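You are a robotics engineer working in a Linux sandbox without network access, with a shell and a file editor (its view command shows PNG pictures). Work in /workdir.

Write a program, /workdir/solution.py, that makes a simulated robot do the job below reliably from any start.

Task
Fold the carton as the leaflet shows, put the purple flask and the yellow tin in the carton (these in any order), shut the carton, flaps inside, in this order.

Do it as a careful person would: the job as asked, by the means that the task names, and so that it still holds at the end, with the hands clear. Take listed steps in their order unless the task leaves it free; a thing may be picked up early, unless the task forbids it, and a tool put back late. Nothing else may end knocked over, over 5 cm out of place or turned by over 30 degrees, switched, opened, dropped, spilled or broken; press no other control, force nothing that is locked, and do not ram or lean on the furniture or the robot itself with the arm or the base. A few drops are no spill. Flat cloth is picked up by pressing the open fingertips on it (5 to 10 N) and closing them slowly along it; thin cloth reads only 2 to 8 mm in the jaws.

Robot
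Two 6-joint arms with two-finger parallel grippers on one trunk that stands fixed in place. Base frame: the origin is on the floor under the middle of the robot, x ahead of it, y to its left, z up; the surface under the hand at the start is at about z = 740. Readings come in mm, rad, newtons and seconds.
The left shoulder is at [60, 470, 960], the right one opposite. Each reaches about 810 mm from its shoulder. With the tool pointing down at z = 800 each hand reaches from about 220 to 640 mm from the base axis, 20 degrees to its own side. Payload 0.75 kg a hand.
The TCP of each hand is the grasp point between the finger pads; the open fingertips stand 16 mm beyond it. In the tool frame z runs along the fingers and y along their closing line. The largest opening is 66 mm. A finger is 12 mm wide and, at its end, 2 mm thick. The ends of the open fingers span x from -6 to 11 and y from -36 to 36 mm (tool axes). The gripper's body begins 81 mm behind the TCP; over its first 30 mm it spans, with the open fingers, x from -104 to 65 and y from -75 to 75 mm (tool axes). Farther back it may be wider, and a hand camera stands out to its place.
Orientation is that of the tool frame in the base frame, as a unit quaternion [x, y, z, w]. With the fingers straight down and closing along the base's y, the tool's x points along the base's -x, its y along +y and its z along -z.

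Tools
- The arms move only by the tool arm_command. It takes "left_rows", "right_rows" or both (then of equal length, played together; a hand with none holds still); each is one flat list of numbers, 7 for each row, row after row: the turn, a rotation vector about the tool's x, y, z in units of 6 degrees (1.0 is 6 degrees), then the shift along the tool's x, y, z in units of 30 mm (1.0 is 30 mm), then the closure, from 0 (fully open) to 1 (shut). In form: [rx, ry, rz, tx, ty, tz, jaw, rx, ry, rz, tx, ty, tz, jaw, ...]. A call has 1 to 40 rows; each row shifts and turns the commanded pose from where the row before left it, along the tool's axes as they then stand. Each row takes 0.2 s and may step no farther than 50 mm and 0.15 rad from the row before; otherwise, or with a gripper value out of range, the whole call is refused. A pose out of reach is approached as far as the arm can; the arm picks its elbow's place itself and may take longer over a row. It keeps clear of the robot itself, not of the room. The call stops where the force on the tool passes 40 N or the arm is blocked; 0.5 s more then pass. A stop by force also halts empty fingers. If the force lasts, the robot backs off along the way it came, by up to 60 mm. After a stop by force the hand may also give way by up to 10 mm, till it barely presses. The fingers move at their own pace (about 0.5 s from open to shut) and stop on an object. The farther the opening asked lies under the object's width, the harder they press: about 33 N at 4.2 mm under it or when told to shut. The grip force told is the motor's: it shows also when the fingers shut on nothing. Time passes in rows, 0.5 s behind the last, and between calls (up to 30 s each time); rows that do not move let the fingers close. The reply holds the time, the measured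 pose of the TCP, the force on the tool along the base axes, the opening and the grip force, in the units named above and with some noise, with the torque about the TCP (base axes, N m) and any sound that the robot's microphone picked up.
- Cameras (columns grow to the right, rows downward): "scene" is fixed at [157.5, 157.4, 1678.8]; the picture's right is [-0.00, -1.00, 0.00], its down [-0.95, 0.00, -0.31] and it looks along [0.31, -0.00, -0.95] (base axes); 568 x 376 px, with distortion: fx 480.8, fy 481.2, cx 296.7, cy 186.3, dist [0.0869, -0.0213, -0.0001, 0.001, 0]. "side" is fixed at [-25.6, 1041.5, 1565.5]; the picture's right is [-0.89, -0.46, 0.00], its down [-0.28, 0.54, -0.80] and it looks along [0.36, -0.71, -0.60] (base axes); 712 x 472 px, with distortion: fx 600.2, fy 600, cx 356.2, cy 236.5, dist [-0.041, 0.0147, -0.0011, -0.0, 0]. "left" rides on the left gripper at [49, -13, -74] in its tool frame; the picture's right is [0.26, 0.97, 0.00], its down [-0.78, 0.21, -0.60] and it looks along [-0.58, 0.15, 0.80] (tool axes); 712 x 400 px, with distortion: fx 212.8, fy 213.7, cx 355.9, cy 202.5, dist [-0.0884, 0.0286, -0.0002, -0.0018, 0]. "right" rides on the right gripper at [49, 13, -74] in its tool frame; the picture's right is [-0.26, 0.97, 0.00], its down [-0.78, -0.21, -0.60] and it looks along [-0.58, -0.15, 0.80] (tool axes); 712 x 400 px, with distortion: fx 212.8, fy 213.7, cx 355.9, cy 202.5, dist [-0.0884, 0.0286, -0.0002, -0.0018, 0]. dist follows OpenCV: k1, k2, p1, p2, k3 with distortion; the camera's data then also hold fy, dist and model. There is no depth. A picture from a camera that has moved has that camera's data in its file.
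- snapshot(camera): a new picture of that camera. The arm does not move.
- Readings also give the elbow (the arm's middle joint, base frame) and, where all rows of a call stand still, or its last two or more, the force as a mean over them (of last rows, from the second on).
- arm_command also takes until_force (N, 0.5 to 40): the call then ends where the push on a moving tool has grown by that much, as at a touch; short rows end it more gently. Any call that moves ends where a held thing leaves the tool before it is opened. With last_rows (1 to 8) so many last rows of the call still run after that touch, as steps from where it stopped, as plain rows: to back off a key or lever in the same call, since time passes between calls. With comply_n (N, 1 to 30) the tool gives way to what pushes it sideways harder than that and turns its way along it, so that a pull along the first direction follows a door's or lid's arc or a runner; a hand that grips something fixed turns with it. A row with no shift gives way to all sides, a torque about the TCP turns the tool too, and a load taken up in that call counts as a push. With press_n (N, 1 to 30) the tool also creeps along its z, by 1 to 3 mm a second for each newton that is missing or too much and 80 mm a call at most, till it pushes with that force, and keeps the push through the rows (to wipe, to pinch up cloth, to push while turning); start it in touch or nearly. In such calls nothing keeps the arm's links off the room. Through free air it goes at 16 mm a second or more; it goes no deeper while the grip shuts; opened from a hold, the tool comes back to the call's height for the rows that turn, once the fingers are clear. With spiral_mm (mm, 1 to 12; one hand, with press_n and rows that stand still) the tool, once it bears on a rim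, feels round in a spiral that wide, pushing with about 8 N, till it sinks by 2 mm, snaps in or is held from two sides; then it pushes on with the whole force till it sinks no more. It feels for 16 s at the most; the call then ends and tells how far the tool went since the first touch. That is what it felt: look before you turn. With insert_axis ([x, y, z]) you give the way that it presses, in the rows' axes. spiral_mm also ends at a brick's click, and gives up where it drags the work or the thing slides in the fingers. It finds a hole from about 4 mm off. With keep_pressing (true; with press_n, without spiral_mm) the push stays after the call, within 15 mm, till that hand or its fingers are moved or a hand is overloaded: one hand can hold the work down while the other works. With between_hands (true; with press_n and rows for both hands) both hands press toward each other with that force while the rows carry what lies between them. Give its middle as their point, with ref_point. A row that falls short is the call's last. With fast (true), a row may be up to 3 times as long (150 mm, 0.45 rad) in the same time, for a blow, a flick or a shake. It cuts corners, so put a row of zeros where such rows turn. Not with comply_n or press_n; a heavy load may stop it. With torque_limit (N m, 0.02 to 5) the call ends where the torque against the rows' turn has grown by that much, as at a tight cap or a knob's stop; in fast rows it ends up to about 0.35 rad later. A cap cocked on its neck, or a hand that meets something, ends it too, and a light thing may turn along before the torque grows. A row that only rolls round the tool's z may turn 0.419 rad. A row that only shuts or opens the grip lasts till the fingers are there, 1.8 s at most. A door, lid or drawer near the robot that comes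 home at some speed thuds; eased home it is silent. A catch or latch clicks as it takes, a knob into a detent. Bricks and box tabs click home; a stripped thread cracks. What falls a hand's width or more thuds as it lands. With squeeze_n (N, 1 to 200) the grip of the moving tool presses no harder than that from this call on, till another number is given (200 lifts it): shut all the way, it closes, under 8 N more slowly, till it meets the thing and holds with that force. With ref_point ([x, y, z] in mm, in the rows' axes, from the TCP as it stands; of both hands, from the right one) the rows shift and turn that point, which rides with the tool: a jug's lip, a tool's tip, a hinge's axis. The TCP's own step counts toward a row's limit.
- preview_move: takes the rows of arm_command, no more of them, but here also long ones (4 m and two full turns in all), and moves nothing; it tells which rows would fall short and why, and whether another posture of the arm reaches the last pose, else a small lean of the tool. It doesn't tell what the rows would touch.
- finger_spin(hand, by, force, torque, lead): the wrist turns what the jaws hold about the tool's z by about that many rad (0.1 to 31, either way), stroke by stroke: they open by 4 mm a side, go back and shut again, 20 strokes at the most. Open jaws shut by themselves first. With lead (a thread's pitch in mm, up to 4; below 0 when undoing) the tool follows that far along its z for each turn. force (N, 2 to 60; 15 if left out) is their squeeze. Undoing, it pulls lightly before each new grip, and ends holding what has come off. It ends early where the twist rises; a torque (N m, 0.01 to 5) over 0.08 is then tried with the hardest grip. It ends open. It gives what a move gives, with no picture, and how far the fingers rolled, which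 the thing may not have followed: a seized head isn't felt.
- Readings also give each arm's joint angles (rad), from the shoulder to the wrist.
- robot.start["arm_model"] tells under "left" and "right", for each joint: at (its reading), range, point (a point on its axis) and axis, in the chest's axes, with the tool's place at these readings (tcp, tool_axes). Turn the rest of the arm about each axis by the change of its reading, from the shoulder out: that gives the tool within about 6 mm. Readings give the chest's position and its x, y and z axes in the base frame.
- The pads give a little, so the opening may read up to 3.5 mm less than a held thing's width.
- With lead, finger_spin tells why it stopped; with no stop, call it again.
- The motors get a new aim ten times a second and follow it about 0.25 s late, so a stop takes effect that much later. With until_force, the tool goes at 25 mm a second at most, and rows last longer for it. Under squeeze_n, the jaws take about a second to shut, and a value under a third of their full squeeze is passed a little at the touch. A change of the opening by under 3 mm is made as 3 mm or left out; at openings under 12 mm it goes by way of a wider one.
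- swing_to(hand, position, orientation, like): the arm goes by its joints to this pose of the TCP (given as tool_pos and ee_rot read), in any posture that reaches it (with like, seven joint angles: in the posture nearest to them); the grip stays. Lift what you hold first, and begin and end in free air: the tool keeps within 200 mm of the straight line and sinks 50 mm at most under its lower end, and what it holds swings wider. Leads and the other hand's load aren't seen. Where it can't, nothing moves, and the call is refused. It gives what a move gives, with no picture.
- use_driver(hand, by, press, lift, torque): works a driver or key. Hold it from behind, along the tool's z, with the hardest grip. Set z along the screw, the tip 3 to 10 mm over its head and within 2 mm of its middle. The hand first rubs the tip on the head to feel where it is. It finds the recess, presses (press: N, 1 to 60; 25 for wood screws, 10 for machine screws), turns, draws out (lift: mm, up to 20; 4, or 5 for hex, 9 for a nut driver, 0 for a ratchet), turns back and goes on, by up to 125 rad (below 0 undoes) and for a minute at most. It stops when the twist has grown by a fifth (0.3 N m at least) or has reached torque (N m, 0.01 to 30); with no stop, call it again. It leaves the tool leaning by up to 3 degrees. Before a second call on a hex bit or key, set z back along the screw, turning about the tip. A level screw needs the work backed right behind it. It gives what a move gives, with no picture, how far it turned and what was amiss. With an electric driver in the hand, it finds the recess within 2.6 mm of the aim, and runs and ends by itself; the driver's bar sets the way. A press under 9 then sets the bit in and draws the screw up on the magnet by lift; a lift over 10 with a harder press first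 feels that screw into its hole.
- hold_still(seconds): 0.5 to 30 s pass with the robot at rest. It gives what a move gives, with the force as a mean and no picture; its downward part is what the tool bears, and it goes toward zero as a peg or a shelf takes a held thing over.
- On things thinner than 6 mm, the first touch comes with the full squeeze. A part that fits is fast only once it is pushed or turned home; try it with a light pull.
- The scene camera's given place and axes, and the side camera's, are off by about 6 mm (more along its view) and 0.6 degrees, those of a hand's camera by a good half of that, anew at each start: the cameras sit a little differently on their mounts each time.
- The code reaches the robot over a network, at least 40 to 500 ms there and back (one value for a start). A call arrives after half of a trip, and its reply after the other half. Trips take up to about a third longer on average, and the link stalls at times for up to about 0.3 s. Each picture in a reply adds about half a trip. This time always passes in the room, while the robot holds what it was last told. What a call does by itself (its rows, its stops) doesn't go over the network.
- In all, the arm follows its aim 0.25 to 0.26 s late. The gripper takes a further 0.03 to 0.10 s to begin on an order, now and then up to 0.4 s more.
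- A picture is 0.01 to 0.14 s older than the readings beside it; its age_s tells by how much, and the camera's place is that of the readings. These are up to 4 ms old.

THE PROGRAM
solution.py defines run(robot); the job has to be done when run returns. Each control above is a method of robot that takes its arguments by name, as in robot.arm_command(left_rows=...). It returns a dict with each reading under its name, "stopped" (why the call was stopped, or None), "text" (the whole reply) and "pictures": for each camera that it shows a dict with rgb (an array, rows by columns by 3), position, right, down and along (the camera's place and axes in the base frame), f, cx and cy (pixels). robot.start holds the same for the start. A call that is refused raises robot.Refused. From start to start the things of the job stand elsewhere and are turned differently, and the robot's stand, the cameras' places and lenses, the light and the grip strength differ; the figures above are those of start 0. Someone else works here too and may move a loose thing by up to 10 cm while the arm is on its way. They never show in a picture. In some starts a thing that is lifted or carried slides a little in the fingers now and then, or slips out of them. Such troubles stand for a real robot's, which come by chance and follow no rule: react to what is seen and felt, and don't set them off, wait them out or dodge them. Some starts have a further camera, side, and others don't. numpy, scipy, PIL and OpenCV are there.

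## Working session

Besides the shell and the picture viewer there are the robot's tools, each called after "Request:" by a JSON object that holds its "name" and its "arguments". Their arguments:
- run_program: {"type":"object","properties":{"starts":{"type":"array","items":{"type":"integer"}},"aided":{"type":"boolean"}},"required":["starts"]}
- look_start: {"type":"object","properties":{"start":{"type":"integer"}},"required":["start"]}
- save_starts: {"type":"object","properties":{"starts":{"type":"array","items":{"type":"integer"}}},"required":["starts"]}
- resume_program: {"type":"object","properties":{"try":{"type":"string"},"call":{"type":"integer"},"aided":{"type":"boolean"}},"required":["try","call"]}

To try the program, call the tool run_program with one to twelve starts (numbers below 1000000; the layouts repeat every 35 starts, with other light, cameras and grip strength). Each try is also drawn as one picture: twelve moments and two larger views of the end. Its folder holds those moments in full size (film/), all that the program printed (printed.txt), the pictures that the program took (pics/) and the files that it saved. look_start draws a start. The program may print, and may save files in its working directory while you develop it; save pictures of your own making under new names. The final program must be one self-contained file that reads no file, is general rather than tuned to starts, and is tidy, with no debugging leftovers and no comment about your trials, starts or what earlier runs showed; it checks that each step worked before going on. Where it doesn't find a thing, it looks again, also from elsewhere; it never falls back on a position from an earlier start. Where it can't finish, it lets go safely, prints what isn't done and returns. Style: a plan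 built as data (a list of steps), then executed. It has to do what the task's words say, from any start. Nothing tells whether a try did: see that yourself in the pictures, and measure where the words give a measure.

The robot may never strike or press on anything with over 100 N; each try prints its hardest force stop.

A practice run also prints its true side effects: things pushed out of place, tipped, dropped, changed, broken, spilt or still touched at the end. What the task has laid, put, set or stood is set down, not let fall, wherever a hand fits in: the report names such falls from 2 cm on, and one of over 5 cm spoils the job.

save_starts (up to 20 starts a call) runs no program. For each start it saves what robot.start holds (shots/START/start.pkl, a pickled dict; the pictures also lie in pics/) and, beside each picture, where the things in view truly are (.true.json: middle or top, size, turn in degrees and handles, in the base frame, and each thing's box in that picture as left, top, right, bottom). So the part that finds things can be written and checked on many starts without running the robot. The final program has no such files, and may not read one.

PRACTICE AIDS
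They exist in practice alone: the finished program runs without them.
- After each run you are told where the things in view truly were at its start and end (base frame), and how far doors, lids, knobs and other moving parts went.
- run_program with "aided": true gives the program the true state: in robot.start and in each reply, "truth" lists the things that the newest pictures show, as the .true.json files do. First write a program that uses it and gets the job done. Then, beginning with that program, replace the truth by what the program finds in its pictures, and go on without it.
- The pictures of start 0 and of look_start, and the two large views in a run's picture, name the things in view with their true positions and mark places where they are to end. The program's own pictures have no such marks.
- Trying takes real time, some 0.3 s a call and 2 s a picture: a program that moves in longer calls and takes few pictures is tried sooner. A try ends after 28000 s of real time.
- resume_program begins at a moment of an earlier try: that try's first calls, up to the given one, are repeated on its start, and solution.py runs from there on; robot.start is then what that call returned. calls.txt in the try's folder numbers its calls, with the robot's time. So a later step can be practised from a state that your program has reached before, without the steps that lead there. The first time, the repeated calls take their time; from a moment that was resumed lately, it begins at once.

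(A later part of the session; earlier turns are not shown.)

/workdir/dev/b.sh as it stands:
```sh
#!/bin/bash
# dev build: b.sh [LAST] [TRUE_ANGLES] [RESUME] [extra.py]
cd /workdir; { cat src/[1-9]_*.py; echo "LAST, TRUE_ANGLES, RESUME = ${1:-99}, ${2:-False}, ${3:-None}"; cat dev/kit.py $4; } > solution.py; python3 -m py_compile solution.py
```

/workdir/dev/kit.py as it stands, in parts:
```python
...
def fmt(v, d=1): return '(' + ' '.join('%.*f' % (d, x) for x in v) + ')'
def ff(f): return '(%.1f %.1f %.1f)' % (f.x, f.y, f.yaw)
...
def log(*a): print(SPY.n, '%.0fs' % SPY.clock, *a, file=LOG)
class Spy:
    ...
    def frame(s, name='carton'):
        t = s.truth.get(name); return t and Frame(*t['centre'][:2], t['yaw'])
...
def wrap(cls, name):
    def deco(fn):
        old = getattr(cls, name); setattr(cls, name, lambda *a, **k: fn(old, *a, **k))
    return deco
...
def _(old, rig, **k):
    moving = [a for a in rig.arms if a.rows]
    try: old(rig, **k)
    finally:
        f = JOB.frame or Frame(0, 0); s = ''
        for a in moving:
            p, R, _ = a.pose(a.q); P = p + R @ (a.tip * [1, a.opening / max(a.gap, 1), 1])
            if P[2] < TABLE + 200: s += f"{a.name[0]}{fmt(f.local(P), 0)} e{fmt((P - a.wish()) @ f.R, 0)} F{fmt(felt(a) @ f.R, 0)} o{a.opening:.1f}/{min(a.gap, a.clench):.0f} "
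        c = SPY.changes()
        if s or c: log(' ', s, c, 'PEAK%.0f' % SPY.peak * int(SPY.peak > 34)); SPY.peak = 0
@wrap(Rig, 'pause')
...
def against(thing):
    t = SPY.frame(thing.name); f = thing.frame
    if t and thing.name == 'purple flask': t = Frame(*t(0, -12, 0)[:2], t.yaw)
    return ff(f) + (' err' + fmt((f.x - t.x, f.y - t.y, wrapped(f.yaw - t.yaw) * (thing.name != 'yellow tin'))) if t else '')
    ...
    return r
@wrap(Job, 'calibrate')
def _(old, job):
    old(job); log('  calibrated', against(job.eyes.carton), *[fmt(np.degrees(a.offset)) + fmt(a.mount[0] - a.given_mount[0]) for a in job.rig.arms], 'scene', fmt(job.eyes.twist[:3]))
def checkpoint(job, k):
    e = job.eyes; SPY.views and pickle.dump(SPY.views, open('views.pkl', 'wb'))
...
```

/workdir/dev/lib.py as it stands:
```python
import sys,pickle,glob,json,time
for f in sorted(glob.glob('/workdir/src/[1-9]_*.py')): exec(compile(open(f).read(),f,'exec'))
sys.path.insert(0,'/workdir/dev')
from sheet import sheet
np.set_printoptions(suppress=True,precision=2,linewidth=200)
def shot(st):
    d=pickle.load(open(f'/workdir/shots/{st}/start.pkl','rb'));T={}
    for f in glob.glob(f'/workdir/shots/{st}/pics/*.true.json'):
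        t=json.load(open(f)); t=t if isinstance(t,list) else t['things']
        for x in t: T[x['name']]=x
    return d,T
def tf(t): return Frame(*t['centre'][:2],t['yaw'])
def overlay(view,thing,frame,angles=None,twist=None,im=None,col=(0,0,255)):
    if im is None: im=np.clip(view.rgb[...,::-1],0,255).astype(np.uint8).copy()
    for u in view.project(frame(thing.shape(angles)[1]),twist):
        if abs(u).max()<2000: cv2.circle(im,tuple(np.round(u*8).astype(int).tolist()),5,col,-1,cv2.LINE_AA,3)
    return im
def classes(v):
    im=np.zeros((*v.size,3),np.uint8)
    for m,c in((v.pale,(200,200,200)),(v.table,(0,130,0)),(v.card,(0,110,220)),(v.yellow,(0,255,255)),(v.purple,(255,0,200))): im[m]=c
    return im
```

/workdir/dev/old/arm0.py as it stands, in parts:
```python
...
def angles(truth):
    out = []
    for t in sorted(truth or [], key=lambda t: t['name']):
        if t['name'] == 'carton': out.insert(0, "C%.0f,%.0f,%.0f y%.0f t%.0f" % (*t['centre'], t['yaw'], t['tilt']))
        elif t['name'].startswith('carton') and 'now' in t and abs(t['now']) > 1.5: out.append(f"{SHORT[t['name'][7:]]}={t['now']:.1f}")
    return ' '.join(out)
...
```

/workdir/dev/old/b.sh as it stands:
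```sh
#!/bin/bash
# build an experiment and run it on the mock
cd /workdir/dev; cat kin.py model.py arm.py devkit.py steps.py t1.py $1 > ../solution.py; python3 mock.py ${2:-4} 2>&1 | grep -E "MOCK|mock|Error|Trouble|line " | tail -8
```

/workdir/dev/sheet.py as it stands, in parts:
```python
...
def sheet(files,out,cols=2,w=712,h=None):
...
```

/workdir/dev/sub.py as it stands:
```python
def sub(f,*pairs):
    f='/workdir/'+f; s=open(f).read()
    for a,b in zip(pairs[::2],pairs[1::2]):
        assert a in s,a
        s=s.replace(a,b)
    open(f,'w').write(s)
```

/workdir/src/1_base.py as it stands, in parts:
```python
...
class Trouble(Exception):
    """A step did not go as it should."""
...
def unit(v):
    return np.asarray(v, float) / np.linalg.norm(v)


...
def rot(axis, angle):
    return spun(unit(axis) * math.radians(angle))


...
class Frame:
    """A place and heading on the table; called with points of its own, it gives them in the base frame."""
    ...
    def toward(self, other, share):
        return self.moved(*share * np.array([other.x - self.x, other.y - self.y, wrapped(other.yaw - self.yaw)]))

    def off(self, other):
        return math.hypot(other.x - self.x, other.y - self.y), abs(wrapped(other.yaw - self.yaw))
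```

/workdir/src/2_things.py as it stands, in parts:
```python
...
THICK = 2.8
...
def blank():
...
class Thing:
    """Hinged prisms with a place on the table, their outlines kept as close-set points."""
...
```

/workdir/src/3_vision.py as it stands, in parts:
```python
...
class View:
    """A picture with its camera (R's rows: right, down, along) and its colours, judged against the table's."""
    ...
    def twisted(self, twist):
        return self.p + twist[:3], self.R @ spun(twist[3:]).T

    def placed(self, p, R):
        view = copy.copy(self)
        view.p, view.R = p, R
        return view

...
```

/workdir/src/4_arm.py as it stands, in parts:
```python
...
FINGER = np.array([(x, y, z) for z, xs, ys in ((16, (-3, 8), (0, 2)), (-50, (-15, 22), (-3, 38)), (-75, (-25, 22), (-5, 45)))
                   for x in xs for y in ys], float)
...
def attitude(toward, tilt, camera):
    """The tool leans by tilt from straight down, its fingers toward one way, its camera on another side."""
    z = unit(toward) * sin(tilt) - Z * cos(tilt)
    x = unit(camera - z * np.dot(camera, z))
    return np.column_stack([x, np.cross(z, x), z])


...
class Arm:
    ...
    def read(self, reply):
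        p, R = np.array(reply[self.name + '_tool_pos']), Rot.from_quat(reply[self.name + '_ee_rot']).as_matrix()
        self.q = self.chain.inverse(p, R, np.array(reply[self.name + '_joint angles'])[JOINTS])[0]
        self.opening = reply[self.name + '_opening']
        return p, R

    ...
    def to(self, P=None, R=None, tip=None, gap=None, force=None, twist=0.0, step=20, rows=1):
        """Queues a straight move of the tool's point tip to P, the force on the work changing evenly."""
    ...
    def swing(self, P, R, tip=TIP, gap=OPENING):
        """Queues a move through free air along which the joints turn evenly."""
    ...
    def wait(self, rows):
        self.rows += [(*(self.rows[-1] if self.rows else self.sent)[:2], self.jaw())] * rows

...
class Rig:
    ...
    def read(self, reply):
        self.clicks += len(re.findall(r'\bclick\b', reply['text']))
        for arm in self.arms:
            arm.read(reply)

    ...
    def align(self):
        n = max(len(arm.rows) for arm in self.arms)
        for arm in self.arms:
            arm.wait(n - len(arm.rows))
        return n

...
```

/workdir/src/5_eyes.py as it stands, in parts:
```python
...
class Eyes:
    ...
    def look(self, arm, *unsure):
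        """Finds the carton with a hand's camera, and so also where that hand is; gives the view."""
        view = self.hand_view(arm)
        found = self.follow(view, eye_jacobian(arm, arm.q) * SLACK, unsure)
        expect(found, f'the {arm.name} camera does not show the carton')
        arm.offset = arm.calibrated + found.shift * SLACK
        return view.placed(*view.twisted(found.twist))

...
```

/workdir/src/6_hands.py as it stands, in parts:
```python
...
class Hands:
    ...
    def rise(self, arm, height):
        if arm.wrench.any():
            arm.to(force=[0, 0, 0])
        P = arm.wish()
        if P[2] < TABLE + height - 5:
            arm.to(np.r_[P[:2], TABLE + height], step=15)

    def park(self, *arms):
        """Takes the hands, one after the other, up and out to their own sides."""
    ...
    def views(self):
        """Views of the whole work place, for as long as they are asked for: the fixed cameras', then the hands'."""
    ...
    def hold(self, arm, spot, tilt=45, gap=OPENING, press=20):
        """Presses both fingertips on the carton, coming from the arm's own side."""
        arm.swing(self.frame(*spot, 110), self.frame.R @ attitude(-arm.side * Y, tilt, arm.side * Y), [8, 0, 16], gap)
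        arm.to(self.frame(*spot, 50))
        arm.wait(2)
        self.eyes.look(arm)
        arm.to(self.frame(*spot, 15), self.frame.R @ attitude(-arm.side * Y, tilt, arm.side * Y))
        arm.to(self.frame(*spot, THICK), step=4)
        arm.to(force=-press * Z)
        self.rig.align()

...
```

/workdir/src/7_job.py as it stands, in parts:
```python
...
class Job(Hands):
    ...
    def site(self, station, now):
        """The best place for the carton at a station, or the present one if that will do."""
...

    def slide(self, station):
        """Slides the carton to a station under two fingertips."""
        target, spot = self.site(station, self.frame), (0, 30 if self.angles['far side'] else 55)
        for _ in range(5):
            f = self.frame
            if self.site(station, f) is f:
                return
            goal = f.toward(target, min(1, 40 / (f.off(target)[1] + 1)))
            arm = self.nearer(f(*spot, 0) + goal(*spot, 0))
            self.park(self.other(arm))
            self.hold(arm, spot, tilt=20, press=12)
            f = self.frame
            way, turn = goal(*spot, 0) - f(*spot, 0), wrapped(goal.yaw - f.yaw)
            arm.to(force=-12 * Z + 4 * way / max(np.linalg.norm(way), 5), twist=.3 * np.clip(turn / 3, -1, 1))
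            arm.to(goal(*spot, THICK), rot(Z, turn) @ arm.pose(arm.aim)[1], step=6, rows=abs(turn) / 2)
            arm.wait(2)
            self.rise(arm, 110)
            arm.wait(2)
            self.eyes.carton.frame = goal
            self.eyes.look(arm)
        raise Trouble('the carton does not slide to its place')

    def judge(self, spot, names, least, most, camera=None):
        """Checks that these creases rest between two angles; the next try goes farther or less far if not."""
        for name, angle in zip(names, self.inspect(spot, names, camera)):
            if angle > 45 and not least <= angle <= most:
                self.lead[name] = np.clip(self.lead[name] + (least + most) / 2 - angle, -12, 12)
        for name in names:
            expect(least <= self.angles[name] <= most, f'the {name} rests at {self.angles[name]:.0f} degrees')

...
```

```bash
cd /workdir; cat runs/056_start0/log.txt | cut -c1-220 | head -120
```

```text
0 0s STEP 0 find the blank, the tin and the flask
3 8s    carton=420,178,741,-11,0 pflask=596,128,753,160,0 ytin=474,-46,753,18,0 
4 8s   spot scene carton (425.6 182.5 -10.0) err(5.6 4.5 1.0)
4 8s   spot scene yellow tin (481.0 -38.0 0.0) err(7.0 8.0 -0.0)
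4 8s   spot scene purple flask (602.5 146.5 160.0) err(2.4 7.2 0.0)
4 8s STEP 1 calibrate the hands and cameras
6 13s   l(-11 109 140) e(-0 -0 0) F(0 -0 -0) o66.0/66   
8 17s   l(-45 133 79) e(-0 -0 -1) F(-1 1 2) o66.0/66   
10 21s   l(-0 90 70) e(1 -0 0) F(-1 0 -0) o66.0/66   
11 21s   no sighting
12 26s   l(6 52 90) e(0 1 0) F(1 -1 -1) o66.0/66   
14 30s   l(13 12 70) e(1 1 0) F(0 -1 -1) o66.0/66   
16 34s   l(-7 119 80) e(-0 -1 0) F(2 0 -2) o66.0/66   
18 38s   l(-32 63 111) e(1 -1 1) F(-0 1 -1) o66.0/66   
20 42s   l(-29 157 91) e(-0 1 1) F(0 -1 -0) o66.0/66   
22 48s   l(-41 104 91) e(-1 -0 1) F(1 -0 -1) o66.0/66   
24 51s   l(3 60 69) e(-1 -1 -1) F(0 1 1) o66.0/66   
26 55s   l(-17 149 70) e(1 0 0) F(1 -0 -2) o66.0/66   
28 64s   r(-36 -164 141) e(-0 -1 1) F(1 2 -1) o66.0/66   
30 67s   r(-25 -83 80) e(0 -1 0) F(0 1 -0) o66.0/66   
32 71s   r(-63 -244 72) e(1 2 2) F(-0 -1 -2) o66.0/66   
33 71s   no sighting
34 76s   r(-34 -85 89) e(-1 -3 -1) F(2 6 -2) o66.0/66   
36 80s   r(-46 -64 71) e(1 0 1) F(-1 -3 1) o66.0/66   
38 84s   r(-23 -155 82) e(-0 1 2) F(0 0 -1) o66.0/66   
40 87s   r(-90 -189 111) e(0 0 1) F(-0 0 -1) o66.0/66   
42 92s   r(-29 -194 88) e(1 -1 -2) F(-1 -1 2) o66.0/66   
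43 92s   no sighting
44 97s   r(-67 -177 90) e(0 0 -0) F(-1 -3 3) o66.0/66   
46 100s   r(-47 -142 71) e(1 1 1) F(-0 0 -1) o66.0/66   
48 103s   r(-11 -143 70) e(0 -1 0) F(1 2 -1) o66.0/66   
51 110s STEP 2 make room for folding
52 110s   spot scene carton (425.6 171.0 -11.0) err(5.6 -7.0 0.0)
52 110s   spot scene yellow tin (479.5 -50.0 0.0) err(5.5 -4.0 -0.0)
52 110s   spot scene purple flask (605.5 136.0 160.0) err(5.4 -3.3 0.0)
53 118s   r(100 -229 86) e(0 1 1) F(-1 -1 0) o66.0/66   
54 118s   spot right yellow tin (478.5 -51.0 0.0) err(4.5 -5.0 -0.0)
55 123s   r(96 -204 15) e(1 4 2) F(-2 -3 0) o51.3/0  ytin=477,-45,753,18,0 
56 126s   r(157 -233 15) e(1 1 2) F(-1 -1 -2) o51.3/0  ytin=532,-85,753,18,0 
58 134s   spot scene carton (425.6 171.0 -11.0) err(5.6 -7.0 0.0)
58 134s   spot scene yellow tin (538.0 -89.0 0.0) err(6.0 -4.0 -0.0)
58 134s   spot scene purple flask (605.5 136.0 160.0) err(5.4 -3.3 0.0)
58 134s STEP 3 slide the blank to where its far side is in reach
59 141s   l(-2 55 49) e(-2 -0 -1) F(-0 1 2) o66.0/66   
60 141s   look left (425.2 172.5 -11.2) err(5.2 -5.5 -0.2) 119/1 tw(0.1 0.2 0.0)
62 153s   l(1 54 111) e(1 -1 1) F(0 -0 -3) o66.0/66  carton=305,182,741,-9,0 
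63 153s   look left (309.9 174.8 -8.1) err(4.9 -7.2 0.9) 99/1 tw(-0.4 -0.2 -0.3)
64 156s   l(-0 55 50) e(-0 0 -0) F(0 -0 -1) o66.0/66   
65 156s   look left (310.5 176.0 -9.5) err(5.5 -6.0 -0.5) 91/11 tw(0.1 0.2 -0.4)
66 164s   l(1 55 112) e(1 -0 2) F(1 -1 -4) o66.0/66  carton=294,183,741,-9,0 
67 164s   look left (301.2 176.4 -7.8) err(7.2 -6.6 1.2) 105/2 tw(0.6 -0.1 -0.2)
68 167s   l(-0 56 50) e(-0 1 0) F(2 -3 -5) o66.0/66   
69 167s   look left (299.7 177.4 -8.9) err(5.7 -5.6 0.1) 88/14 tw(0.1 0.3 -0.4)
70 176s   l(1 55 111) e(1 0 1) F(0 -1 -2) o66.0/66  carton=296,182,741,-9,0 
71 176s   look left (302.3 175.8 -7.7) err(6.3 -6.2 1.3) 104/3 tw(0.4 0.0 -0.3)
72 179s   l(-0 57 50) e(-0 2 -0) F(-0 -1 -0) o66.0/66   
73 179s   look left (301.3 176.5 -8.8) err(5.3 -5.5 0.2) 90/12 tw(0.2 0.2 -0.3)
74 186s   l(1 56 111) e(1 1 1) F(-1 0 1) o66.0/66  carton=299,181,742,-9,0 
75 186s   look left (304.5 174.9 -7.5) err(5.5 -6.1 1.5) 104/3 tw(0.1 0.0 -0.4)
76 190s   l(0 58 49) e(0 3 -1) F(-1 -2 1) o66.0/66   
77 190s   look left (304.1 175.0 -8.6) err(5.1 -6.0 0.4) 92/11 tw(0.2 0.3 -0.3)
78 197s   l(1 55 110) e(1 0 -0) F(-1 1 1) o66.0/66  carton=294,183,741,-8,0 
79 197s   look left (301.2 176.0 -7.3) err(7.2 -7.0 0.7) 105/3 tw(0.5 -0.0 -0.2)
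79 197s   >> Trouble with "slide the blank to where its far side is in reach": the carton does not slide to its place
82 202s   l(5 51 111) e(0 -0 1) F(1 -1 -2) o66.0/66   
84 206s   spot scene carton (299.1 178.7 -10.0) err(5.1 -4.3 -2.0)
85 213s   l(-1 55 49) e(-1 -0 -1) F(-1 2 4) o66.0/66   
86 213s   look left (298.9 177.6 -8.9) err(4.9 -5.4 -0.9) 88/12 tw(0.0 0.5 -0.5)
87 221s   l(0 54 111) e(0 -1 1) F(-0 0 -1) o66.0/66  carton=295,189,741,-7,0 
88 221s   look left (300.8 182.5 -6.4) err(5.8 -6.5 0.6) 102/3 tw(0.2 0.0 -0.2)
89 224s   l(-0 56 49) e(-0 1 -1) F(-1 0 2) o66.0/66   
90 224s   look left (300.2 183.3 -7.4) err(5.2 -5.7 -0.4) 91/12 tw(0.1 0.3 -0.4)
91 232s   l(2 54 111) e(2 -1 1) F(0 -1 -3) o66.0/66   
92 232s   look left (300.6 182.2 -6.4) err(5.6 -6.8 0.6) 102/4 tw(0.2 -0.0 -0.2)
93 235s   l(0 56 50) e(0 1 -0) F(0 -2 -1) o66.0/66   
94 235s   look left (299.6 182.9 -7.4) err(4.6 -6.1 -0.4) 91/12 tw(0.0 0.4 -0.5)
95 242s   l(2 54 111) e(2 -1 1) F(-0 -0 -3) o66.0/66   
96 242s   look left (299.6 182.2 -6.4) err(5.6 -6.8 0.6) 103/3 tw(0.3 0.0 -0.2)
97 246s   l(-1 57 48) e(-1 2 -2) F(-2 1 7) o66.0/66   
98 246s   look left (298.8 183.0 -7.4) err(4.8 -6.0 -0.4) 90/12 tw(-0.0 0.3 -0.4)
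99 253s   l(1 54 111) e(1 -1 1) F(1 -0 -2) o66.0/66   
100 253s   look left (300.5 181.9 -6.4) err(5.5 -6.1 0.6) 102/3 tw(0.2 0.1 -0.3)
101 256s   l(-0 56 50) e(-0 1 -0) F(1 -2 -2) o66.0/66   
102 256s   look left (299.9 182.5 -7.4) err(4.9 -5.5 -0.4) 90/12 tw(0.1 0.3 -0.4)
103 264s   l(1 54 110) e(1 -1 0) F(-0 1 0) o66.0/66   
104 264s   look left (299.9 182.4 -6.3) err(5.9 -6.6 0.7) 103/4 tw(0.3 0.0 -0.3)
104 264s   >> Trouble with "slide the blank to where its far side is in reach": the carton does not slide to its place
107 269s   l(3 52 111) e(0 0 0) F(0 -1 -2) o66.0/66   
109 273s   spot scene carton (299.1 182.5 -8.0) err(5.1 -6.5 -1.0)
110 280s   l(-1 54 50) e(-1 -1 -0) F(-0 2 2) o66.0/66   
111 280s   look left (298.7 183.0 -7.5) err(4.7 -6.0 -0.5) 88/13 tw(0.0 0.3 -0.4)
112 287s   l(1 55 111) e(1 -0 1) F(-1 1 1) o66.0/66  carton=297,193,741,-6,0 
113 287s   look left (302.5 185.8 -5.5) err(5.5 -7.2 0.5) 100/3 tw(0.0 -0.1 -0.2)
114 290s   l(-0 55 49) e(-0 0 -1) F(0 -0 1) o66.0/66   
115 290s   look left (302.0 186.7 -6.4) err(5.0 -6.3 -0.4) 92/11 tw(0.0 0.3 -0.4)
116 298s   l(1 54 111) e(1 -1 1) F(0 -0 -3) o66.0/66  carton=294,193,741,-6,0 
117 298s   look left (300.3 186.9 -5.4) err(6.3 -6.1 0.6) 100/4 tw(0.3 0.0 -0.3)
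118 301s   l(1 56 49) e(1 1 -1) F(-1 -1 1) o66.0/66   
119 301s   look left (299.4 187.4 -6.4) err(5.4 -5.6 -0.4) 91/11 tw(0.1 0.3 -0.4)
120 309s   l(1 54 111) e(1 -1 1) F(-0 1 -1) o66.0/66   
121 309s   look left (300.8 185.9 -5.5) err(5.8 -6.1 0.5) 100/3 tw(0.2 0.1 -0.3)
122 312s   l(0 56 50) e(0 1 -0) F(-0 -1 0) o66.0/66   
123 312s   look left (300.3 186.5 -6.4) err(5.3 -5.5 -0.4) 92/11 tw(0.1 0.3 -0.4)
124 320s   l(-0 54 111) e(-0 -1 1) F(1 0 -2) o66.0/66   
125 320s   look left (299.4 187.4 -5.4) err(5.4 -6.6 0.6) 101/4 tw(0.4 -0.0 -0.2)
126 323s   l(0 55 50) e(0 0 0) F(-1 -1 1) o66.0/66   
127 323s   look left (298.7 187.8 -6.3) err(4.7 -6.2 -0.3) 92/11 tw(0.1 0.3 -0.3)
128 330s   l(1 53 110) e(1 -2 0) F(0 1 -1) o66.0/66   
129 330s   look left (301.1 186.3 -5.3) err(6.1 -6.7 0.7) 100/3 tw(0.2 -0.0 -0.2)
129 330s   >> Trouble with "slide the blank to where its far side is in reach": the carton does not slide to its place
132 335s   l(2 50 111) e(0 -0 1) F(-0 0 -0) o66.0/66   
134 340s   spot scene carton (299.1 186.3 -7.0) err(4.1 -6.7 -1.0)
135 346s   l(-1 54 50) e(-1 -1 -0) F(0 2 2) o66.0/66   
136 346s   look left (299.5 186.9 -6.3) err(4.5 -6.1 -0.3) 88/12 tw(-0.0 0.2 -0.3)
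137 353s   l(1 53 110) e(1 -2 0) F(-1 2 1) o66.0/66  carton=297,195,741,-5,0 
138 353s   look left (302.4 188.7 -4.6) err(5.4 -6.3 0.4) 101/4 tw(0.2 0.1 -0.2)
139 356s   l(0 56 49) e(0 1 -1) F(-1 1 3) o66.0/66   
140 356s   look left (302.5 189.1 -5.4) err(5.5 -5.9 -0.4) 94/11 tw(0.3 0.3 -0.3)
141 364s   l(1 54 110) e(1 -1 0) F(-1 1 1) o66.0/66   
142 364s   look left (302.1 189.0 -4.4) err(6.1 -6.0 0.6) 101/4 tw(0.2 0.0 -0.1)
```

```bash
cd /workdir; cat >> dev/lib.py <<'E'
def load(run):
    d=glob.glob(f'/workdir/runs/{run}*')[0] if isinstance(run,str) else glob.glob(f'/workdir/runs/{run:03d}_*')[0]
    return d,{v['n']:v for v in pickle.load(open(d+'/views.pkl','rb'))}
def revive(d,v,fitted=False):
    n=v['n']-pickle.load(open(d+'/offset.pkl','rb')) if glob.glob(d+'/offset.pkl') else v['n']
    pic=dict(v['picture'],rgb=cv2.imread(f"{d}/pics/{n:03d}_{v['camera']}.png")[...,::-1]);fingers=()
    if v['mount'] is not None:
        R=v['pose'][1].T@v['mount'][1];p=v['pose'][0]-R@v['mount'][0]
        fingers=[p+((FINGER+v['opening']/2*Y)*[1,s,1])@R.T for s in(1,-1)]
    view=View(pic,v['pose'],fingers);c=Thing('carton',blank());c.angles.update(v['angles']);c.frame=v['frames']['carton'] and Frame(*v['frames']['carton'])
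    if fitted and v.get('fit'): c.frame=Frame(*v['fit']['frame']);view=view.placed(*view.twisted(v['fit']['twist']))
    return view,c
def label(im,t): cv2.putText(im,t,(5,20),0,.6,(0,0,255),2);return im
E
cat > dev/v.py <<'E'
"""v.py RUN n... : fitted overlays"""
exec(open('/workdir/dev/lib.py').read())
d,V=load(sys.argv[1]);ims=[]
for n in sys.argv[2:]:
    v=V[int(n.rstrip('c'))];view,c=revive(d,v,True)
    ims.append(label(overlay(view,c,c.frame,im=classes(view) if n.endswith('c') else None),n))
sheet(ims,'/workdir/tmp/s.png',2,712)
E
ls runs/056_start0/pics | head -20 | tr '\n' ' '; python3 dev/v.py 056 63 65 63c 65c
```

```text
000_left.json 000_left.png 000_right.json 000_right.png 000_scene.json 000_scene.png 000_side.json 000_side.png 005_scene.json 005_scene.png 006_scene.json 006_scene.png 008_left.json 008_left.png 011_left.json 011_left.png 013_left.json 013_left.png 016_left.json 016_left.png [ WARN:0@0.675] global loadsave.cpp:275 findDecoder imread_('/workdir/runs/056_start0/pics/063_left.png'): can't open/read file: check file path/integrity
Traceback (most recent call last):
  File "/workdir/dev/v.py", line 5, in <module>
    v=V[int(n.rstrip('c'))];view,c=revive(d,v,True)
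                                   ~~~~~~^^^^^^^^^^
  File "<string>", line 27, in revive
TypeError: 'NoneType' object is not subscriptable
```

View /workdir/tmp/s.png

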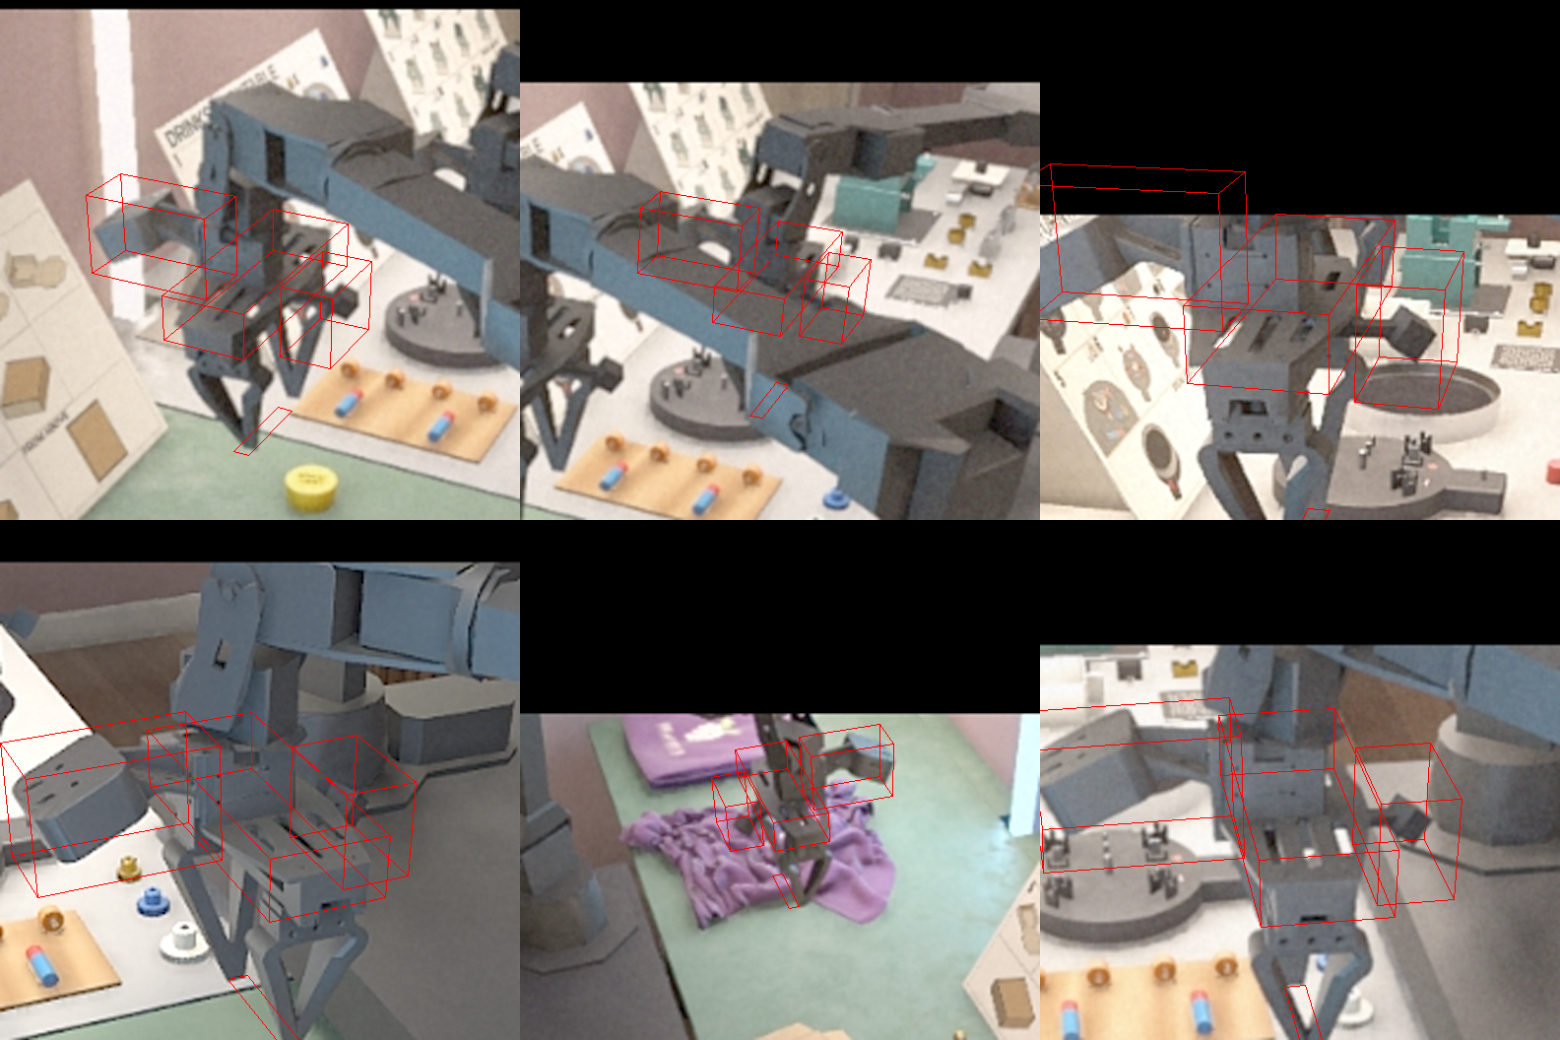

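```bash
cd /workdir; head -14 runs/056_start0/calls.txt | cut -c1-150; tail -3 runs/056_start0/calls.txt | cut -c1-150; ls runs/056_start0/pics/*.png | sed 's/.*\///' | tr '\n' ' ' | cut -c1-900; ls runs/056_start0
```

```text
1 0.9 s swing_to
2 2.0 s swing_to
3 7.7 s arm_command
4 8.1 s snapshot
5 9.6 s snapshot
6 12.8 s arm_command
7 13.2 s snapshot
8 16.8 s arm_command
9 17.2 s snapshot
10 21.2 s arm_command
11 21.6 s snapshot
12 26.0 s arm_command
13 26.4 s snapshot
14 30.1 s arm_command
154 395.3 s snapshot
155 400.3 s arm_command
156 400.6 s snapshot
000_left.png 000_right.png 000_scene.png 000_side.png 005_scene.png 006_scene.png 008_left.png 011_left.png 013_left.png 016_left.png 018_left.png 021_left.png 023_left.png 026_left.png 029_left.png 031_left.png 034_left.png 037_right.png 039_right.png 042_right.png 044_right.png 047_right.png 050_right.png 052_right.png 055_right.png 057_right.png 060_right.png 063_right.png 066_scene.png 067_scene.png 069_right.png 075_scene.png 077_left.png 081_left.png 083_left.png 086_left.png 088_left.png 091_left.png 093_left.png 096_left.png 098_left.png 101_left.png 106_scene.png 108_left.png 111_left.png 113_left.png 115_left.png 118_left.png 120_left.png 122_left.png 125_left.png 127_left.png 129_left.png 135_scene.png 137_left.png 139_left.png 142_left.png 144_left.png 146_left.png 149_left.png 151_left.png 153_left.png 155_left.png 158_left.png 163_scene.png 165_left.png 167_left.png 169_lef
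calls.txt
film
film.png
log.txt
pics
printed.txt
solution.py
start.pkl
state0.pkl
state1.pkl
state2.pkl
state3.pkl
views.pkl
```

```bash
cd /workdir; python3 - <<'E'
exec(open('dev/sub.py').read())
sub('dev/lib.py',"""    return d,{v['n']:v for v in pickle.load(open(d+'/views.pkl','rb'))}""","""    V=pickle.load(open(d+'/views.pkl','rb'));fs=sorted(glob.glob(d+'/pics/*.png'),key=lambda f:int(f.split('/')[-1].split('_')[0]))[-len(V):]
    for v,f in zip(V,fs): v['file']=f;assert v['camera'] in f.split('/')[-1],(v['n'],f)
    return d,{v['n']:v for v in V}""",
"""    n=v['n']-pickle.load(open(d+'/offset.pkl','rb')) if glob.glob(d+'/offset.pkl') else v['n']
    pic=dict(v['picture'],rgb=cv2.imread(f"{d}/pics/{n:03d}_{v['camera']}.png")[...,::-1]);fingers=()""","""    pic=dict(v['picture'],rgb=cv2.imread(v['file'])[...,::-1]);fingers=()""")
E
rm tmp/s.png; python3 dev/v.py 056 63 65 63c 65c
```

```text
(no output)
```

View /workdir/tmp/s.png

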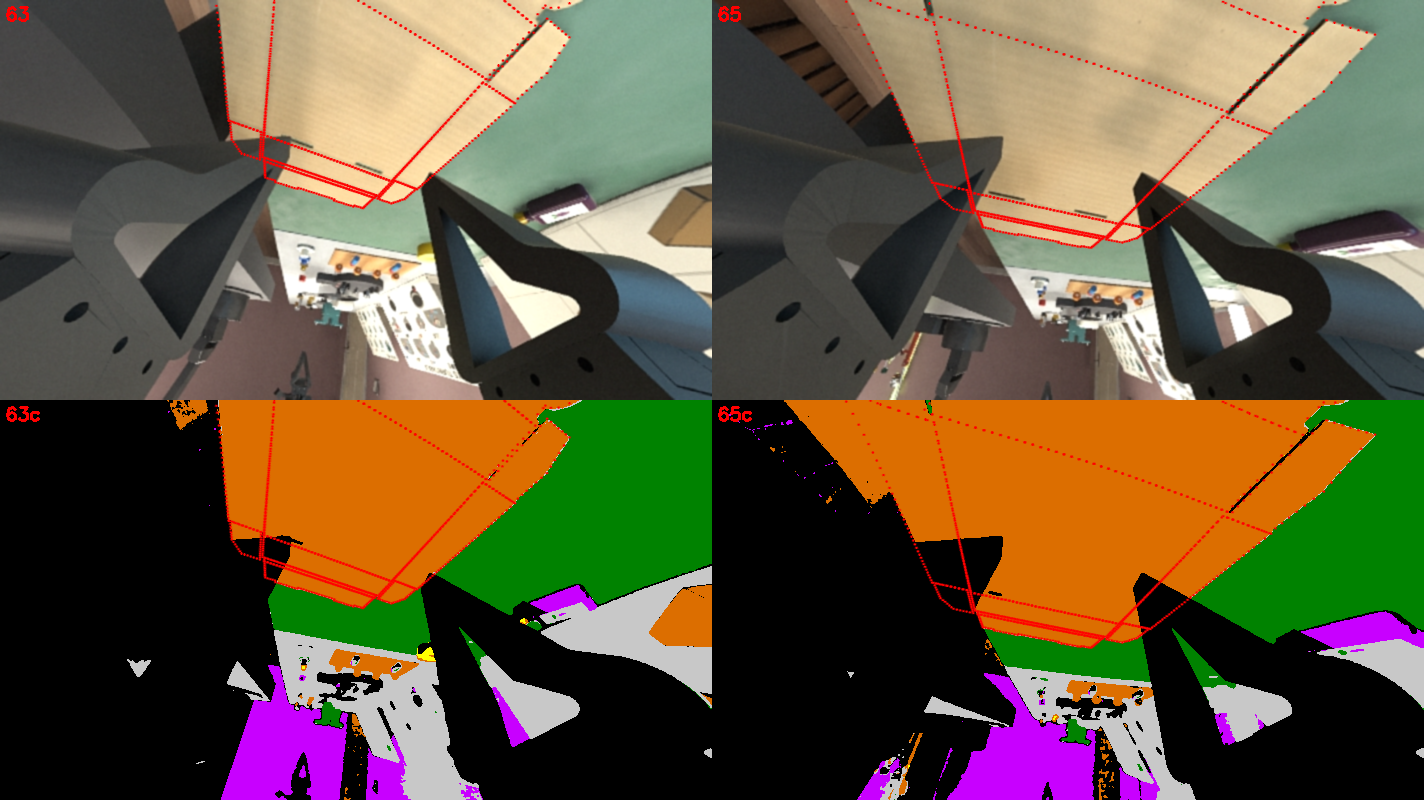

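```bash
cd /workdir; python3 - <<'E'
exec(open('dev/sub.py').read())
s=open('src/7_job.py').read()
a=s.index("    def slide(self");b=s.index("    def judge(self")
s=s[:a]+'''    def slide(self, station):
        """Slides and turns the carton to a station, under the fingertips of both hands."""
        walled = self.angles['front'] > 45
        for _ in range(4):
            goal, spots = self.site(station, self.frame), {}
            if goal is self.frame:
                return
            for arm, y in ((self.left, 200), (self.right, 20 if walled else -135)):
                spots[arm] = np.clip(360 - (self.frame(0, y, 0) + goal(0, y, 0))[0] / 2, -45, 45) * (not walled), y
                self.hold(arm, spots[arm], tilt=26 if walled else 34, gap=12, press=10)
            start = before = self.frame
            shift, turn = start.off(goal)
            for share in np.linspace(0, 1, int(shift / 6 + turn / 2) + 3)[1:]:
                after = start.toward(goal, share)
                for arm, spot in spots.items():
                    arm.to(after(*spot, THICK), force=2.5 * unit(after(*spot, 0) - before(*spot, 0)) - 10 * Z)
                self.rig.align()
                before = after
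            for arm in spots:
                arm.wait(2)
                self.rise(arm, 100)
                arm.wait(2)
            self.eyes.carton.frame = goal
            self.eyes.look(self.left)
            self.park(*self.rig.arms)
        raise Trouble('the carton does not slide to its place')

'''+s[b:]
open('src/7_job.py','w').write(s)
sub('src/6_hands.py','''        arm.swing(self.frame(*spot, 110), self.frame.R @ attitude(-arm.side * Y, tilt, arm.side * Y), [8, 0, 16], gap)
        arm.to(self.frame(*spot, 50))
        arm.wait(2)
        self.eyes.look(arm)
        arm.to(self.frame(*spot, 15), self.frame.R @ attitude(-arm.side * Y, tilt, arm.side * Y))
''','''        R = attitude(-arm.side * Y, tilt, arm.side * Y)
        arm.swing(self.frame(*spot, 110), rot(Z, np.clip(self.frame.yaw, -6, 6)) @ R, [8, 0, 16], gap)
        arm.to(self.frame(*spot, 50))
        arm.wait(2)
        self.eyes.look(arm)
        arm.to(self.frame(*spot, 15), rot(Z, np.clip(self.frame.yaw, -6, 6)) @ R)
''')
sub('dev/kit.py','''@wrap(Job, 'calibrate')
def _(old, job):
    old(job); log('  calibrated', against(job.eyes.carton), *[fmt(np.degrees(a.offset)) + fmt(a.mount[0] - a.given_mount[0]) for a in job.rig.arms], 'scene', fmt(job.eyes.twist[:3]))
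''','''_calibrate = calibrate
def calibrate(arms, sightings, guess):
    f = _calibrate(arms, sightings, guess); log('  calibrated', ff(f), ff(SPY.frame()), *[fmt(np.degrees(a.offset)) + fmt(a.mount[0] - a.given_mount[0]) for a in arms]); return f
''',"if s or c: log(","if (s or c) and STEP != 1: log(")
E
dev/b.sh 14; (python3 dev/mock.py 0 1 2 3 4 5 6 7 8 9 & python3 dev/mock.py 10 11 12 13 14 15 16 17 18 19; wait) | cut -c1-250
```

```text
10 613s C1(379,123) C3(310,124) C5(370,76) C9(282,48) C14(362,-20) | 6:platform l=12 11:jump r=-33
0 595s C1(420,178) yR18(538,-92) C3(310,176) C5(370,80) C9(370,-4) | 6:platform l=12
11 609s C1(330,-158) C3(310,-156) C5(370,-80) C9(290,-76) C14(362,-24) | 3:platform l=9 3:q5 l=25 6:platform r=12
1 643s C1(316,5) pL24(522,300) C3(310,44) C5(370,48) C9(286,40) C14(362,-20) | 3:platform r=11 6:platform l=11 11:jump r=-32
12 618s C1(345,-22) C3(310,44) C5(370,44) C9(290,24) C14(362,-20) | 6:platform l=11 11:jump r=-31
2 657s C1(273,-9) yR18(538,-104) pL18(530,80) C3(306,40) C5(370,16) C9(290,20) C14(362,-20) | 6:platform l=11 11:jump r=-31
13 653s C1(298,-48) pL12(530,164) yR12(538,-220) C3(306,-48) C5(370,-68) C9(290,-64) C14(358,-32) | 6:platform r=11
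3 646s C1(315,-132) pR30(570,-200) yR18(534,-84) C3(310,-120) C5(370,-76) C9(290,-68) C14(362,-24) | 6:platform r=12
14 619s C1(372,118) C3(310,120) C5(370,52) C9(282,48) C14(362,-20) | 6:platform l=11 11:jump r=-33
15 589s C1(319,6) yR12(538,-176) pL42(542,100) C3(310,-44) C5(370,-44) | 6:platform r=11
4 630s C1(344,-38) pR36(526,-68) C3(310,-48) C5(366,-96) C9(290,-64) C14(354,-8) | 6:platform r=8
16 568s C1(286,-37) yR12(534,-208) C3(306,-44) C5(370,-44) | 6:platform r=11
5 633s C1(318,-2) yR12(538,-172) C3(310,-44) C5(370,-44) C9(290,-16) C14(362,-20) | 6:platform r=11 11:jump r=-31
17 618s C1(344,109) C3(310,108) C5(370,76) C9(286,44) C14(362,-20) | 1:q5 l=24 3:platform l=6 6:platform l=12 11:jump r=-32
6 634s C1(324,-52) yL24(534,84) C3(310,-52) C5(370,-56) C9(286,-8) C14(354,-48) | 6:platform r=11 11:jump r=-32
18 571s C1(346,-118) pL12(542,136) C3(310,-80) C5(370,-44) | 6:platform r=11
7 638s C1(346,3) yR18(534,-88) C3(310,44) C5(370,32) C9(290,20) C14(362,-20) | 6:platform l=11 11:jump r=-31
19 616s C1(371,47) C3(310,52) C5(370,52) C9(290,32) C14(362,-28) | 6:platform l=11 11:jump r=-31
8 614s C1(405,112) C3(310,112) C5(370,76) C9(282,48) C14(362,-20) | 6:platform l=12 11:jump r=-33
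9 635s C1(447,53) pR12(530,-172) C3(310,56) C5(370,56) C9(294,20) C14(362,-20) | 6:platform l=11 11:jump r=-31
```

```bash
cd /workdir; sed -i 's|/ 2, -45, 45) \* (not walled)|/ 2, -55, 55) * (not walled)|' src/7_job.py; dev/b.sh 99 True
```

```text
(no output)
```

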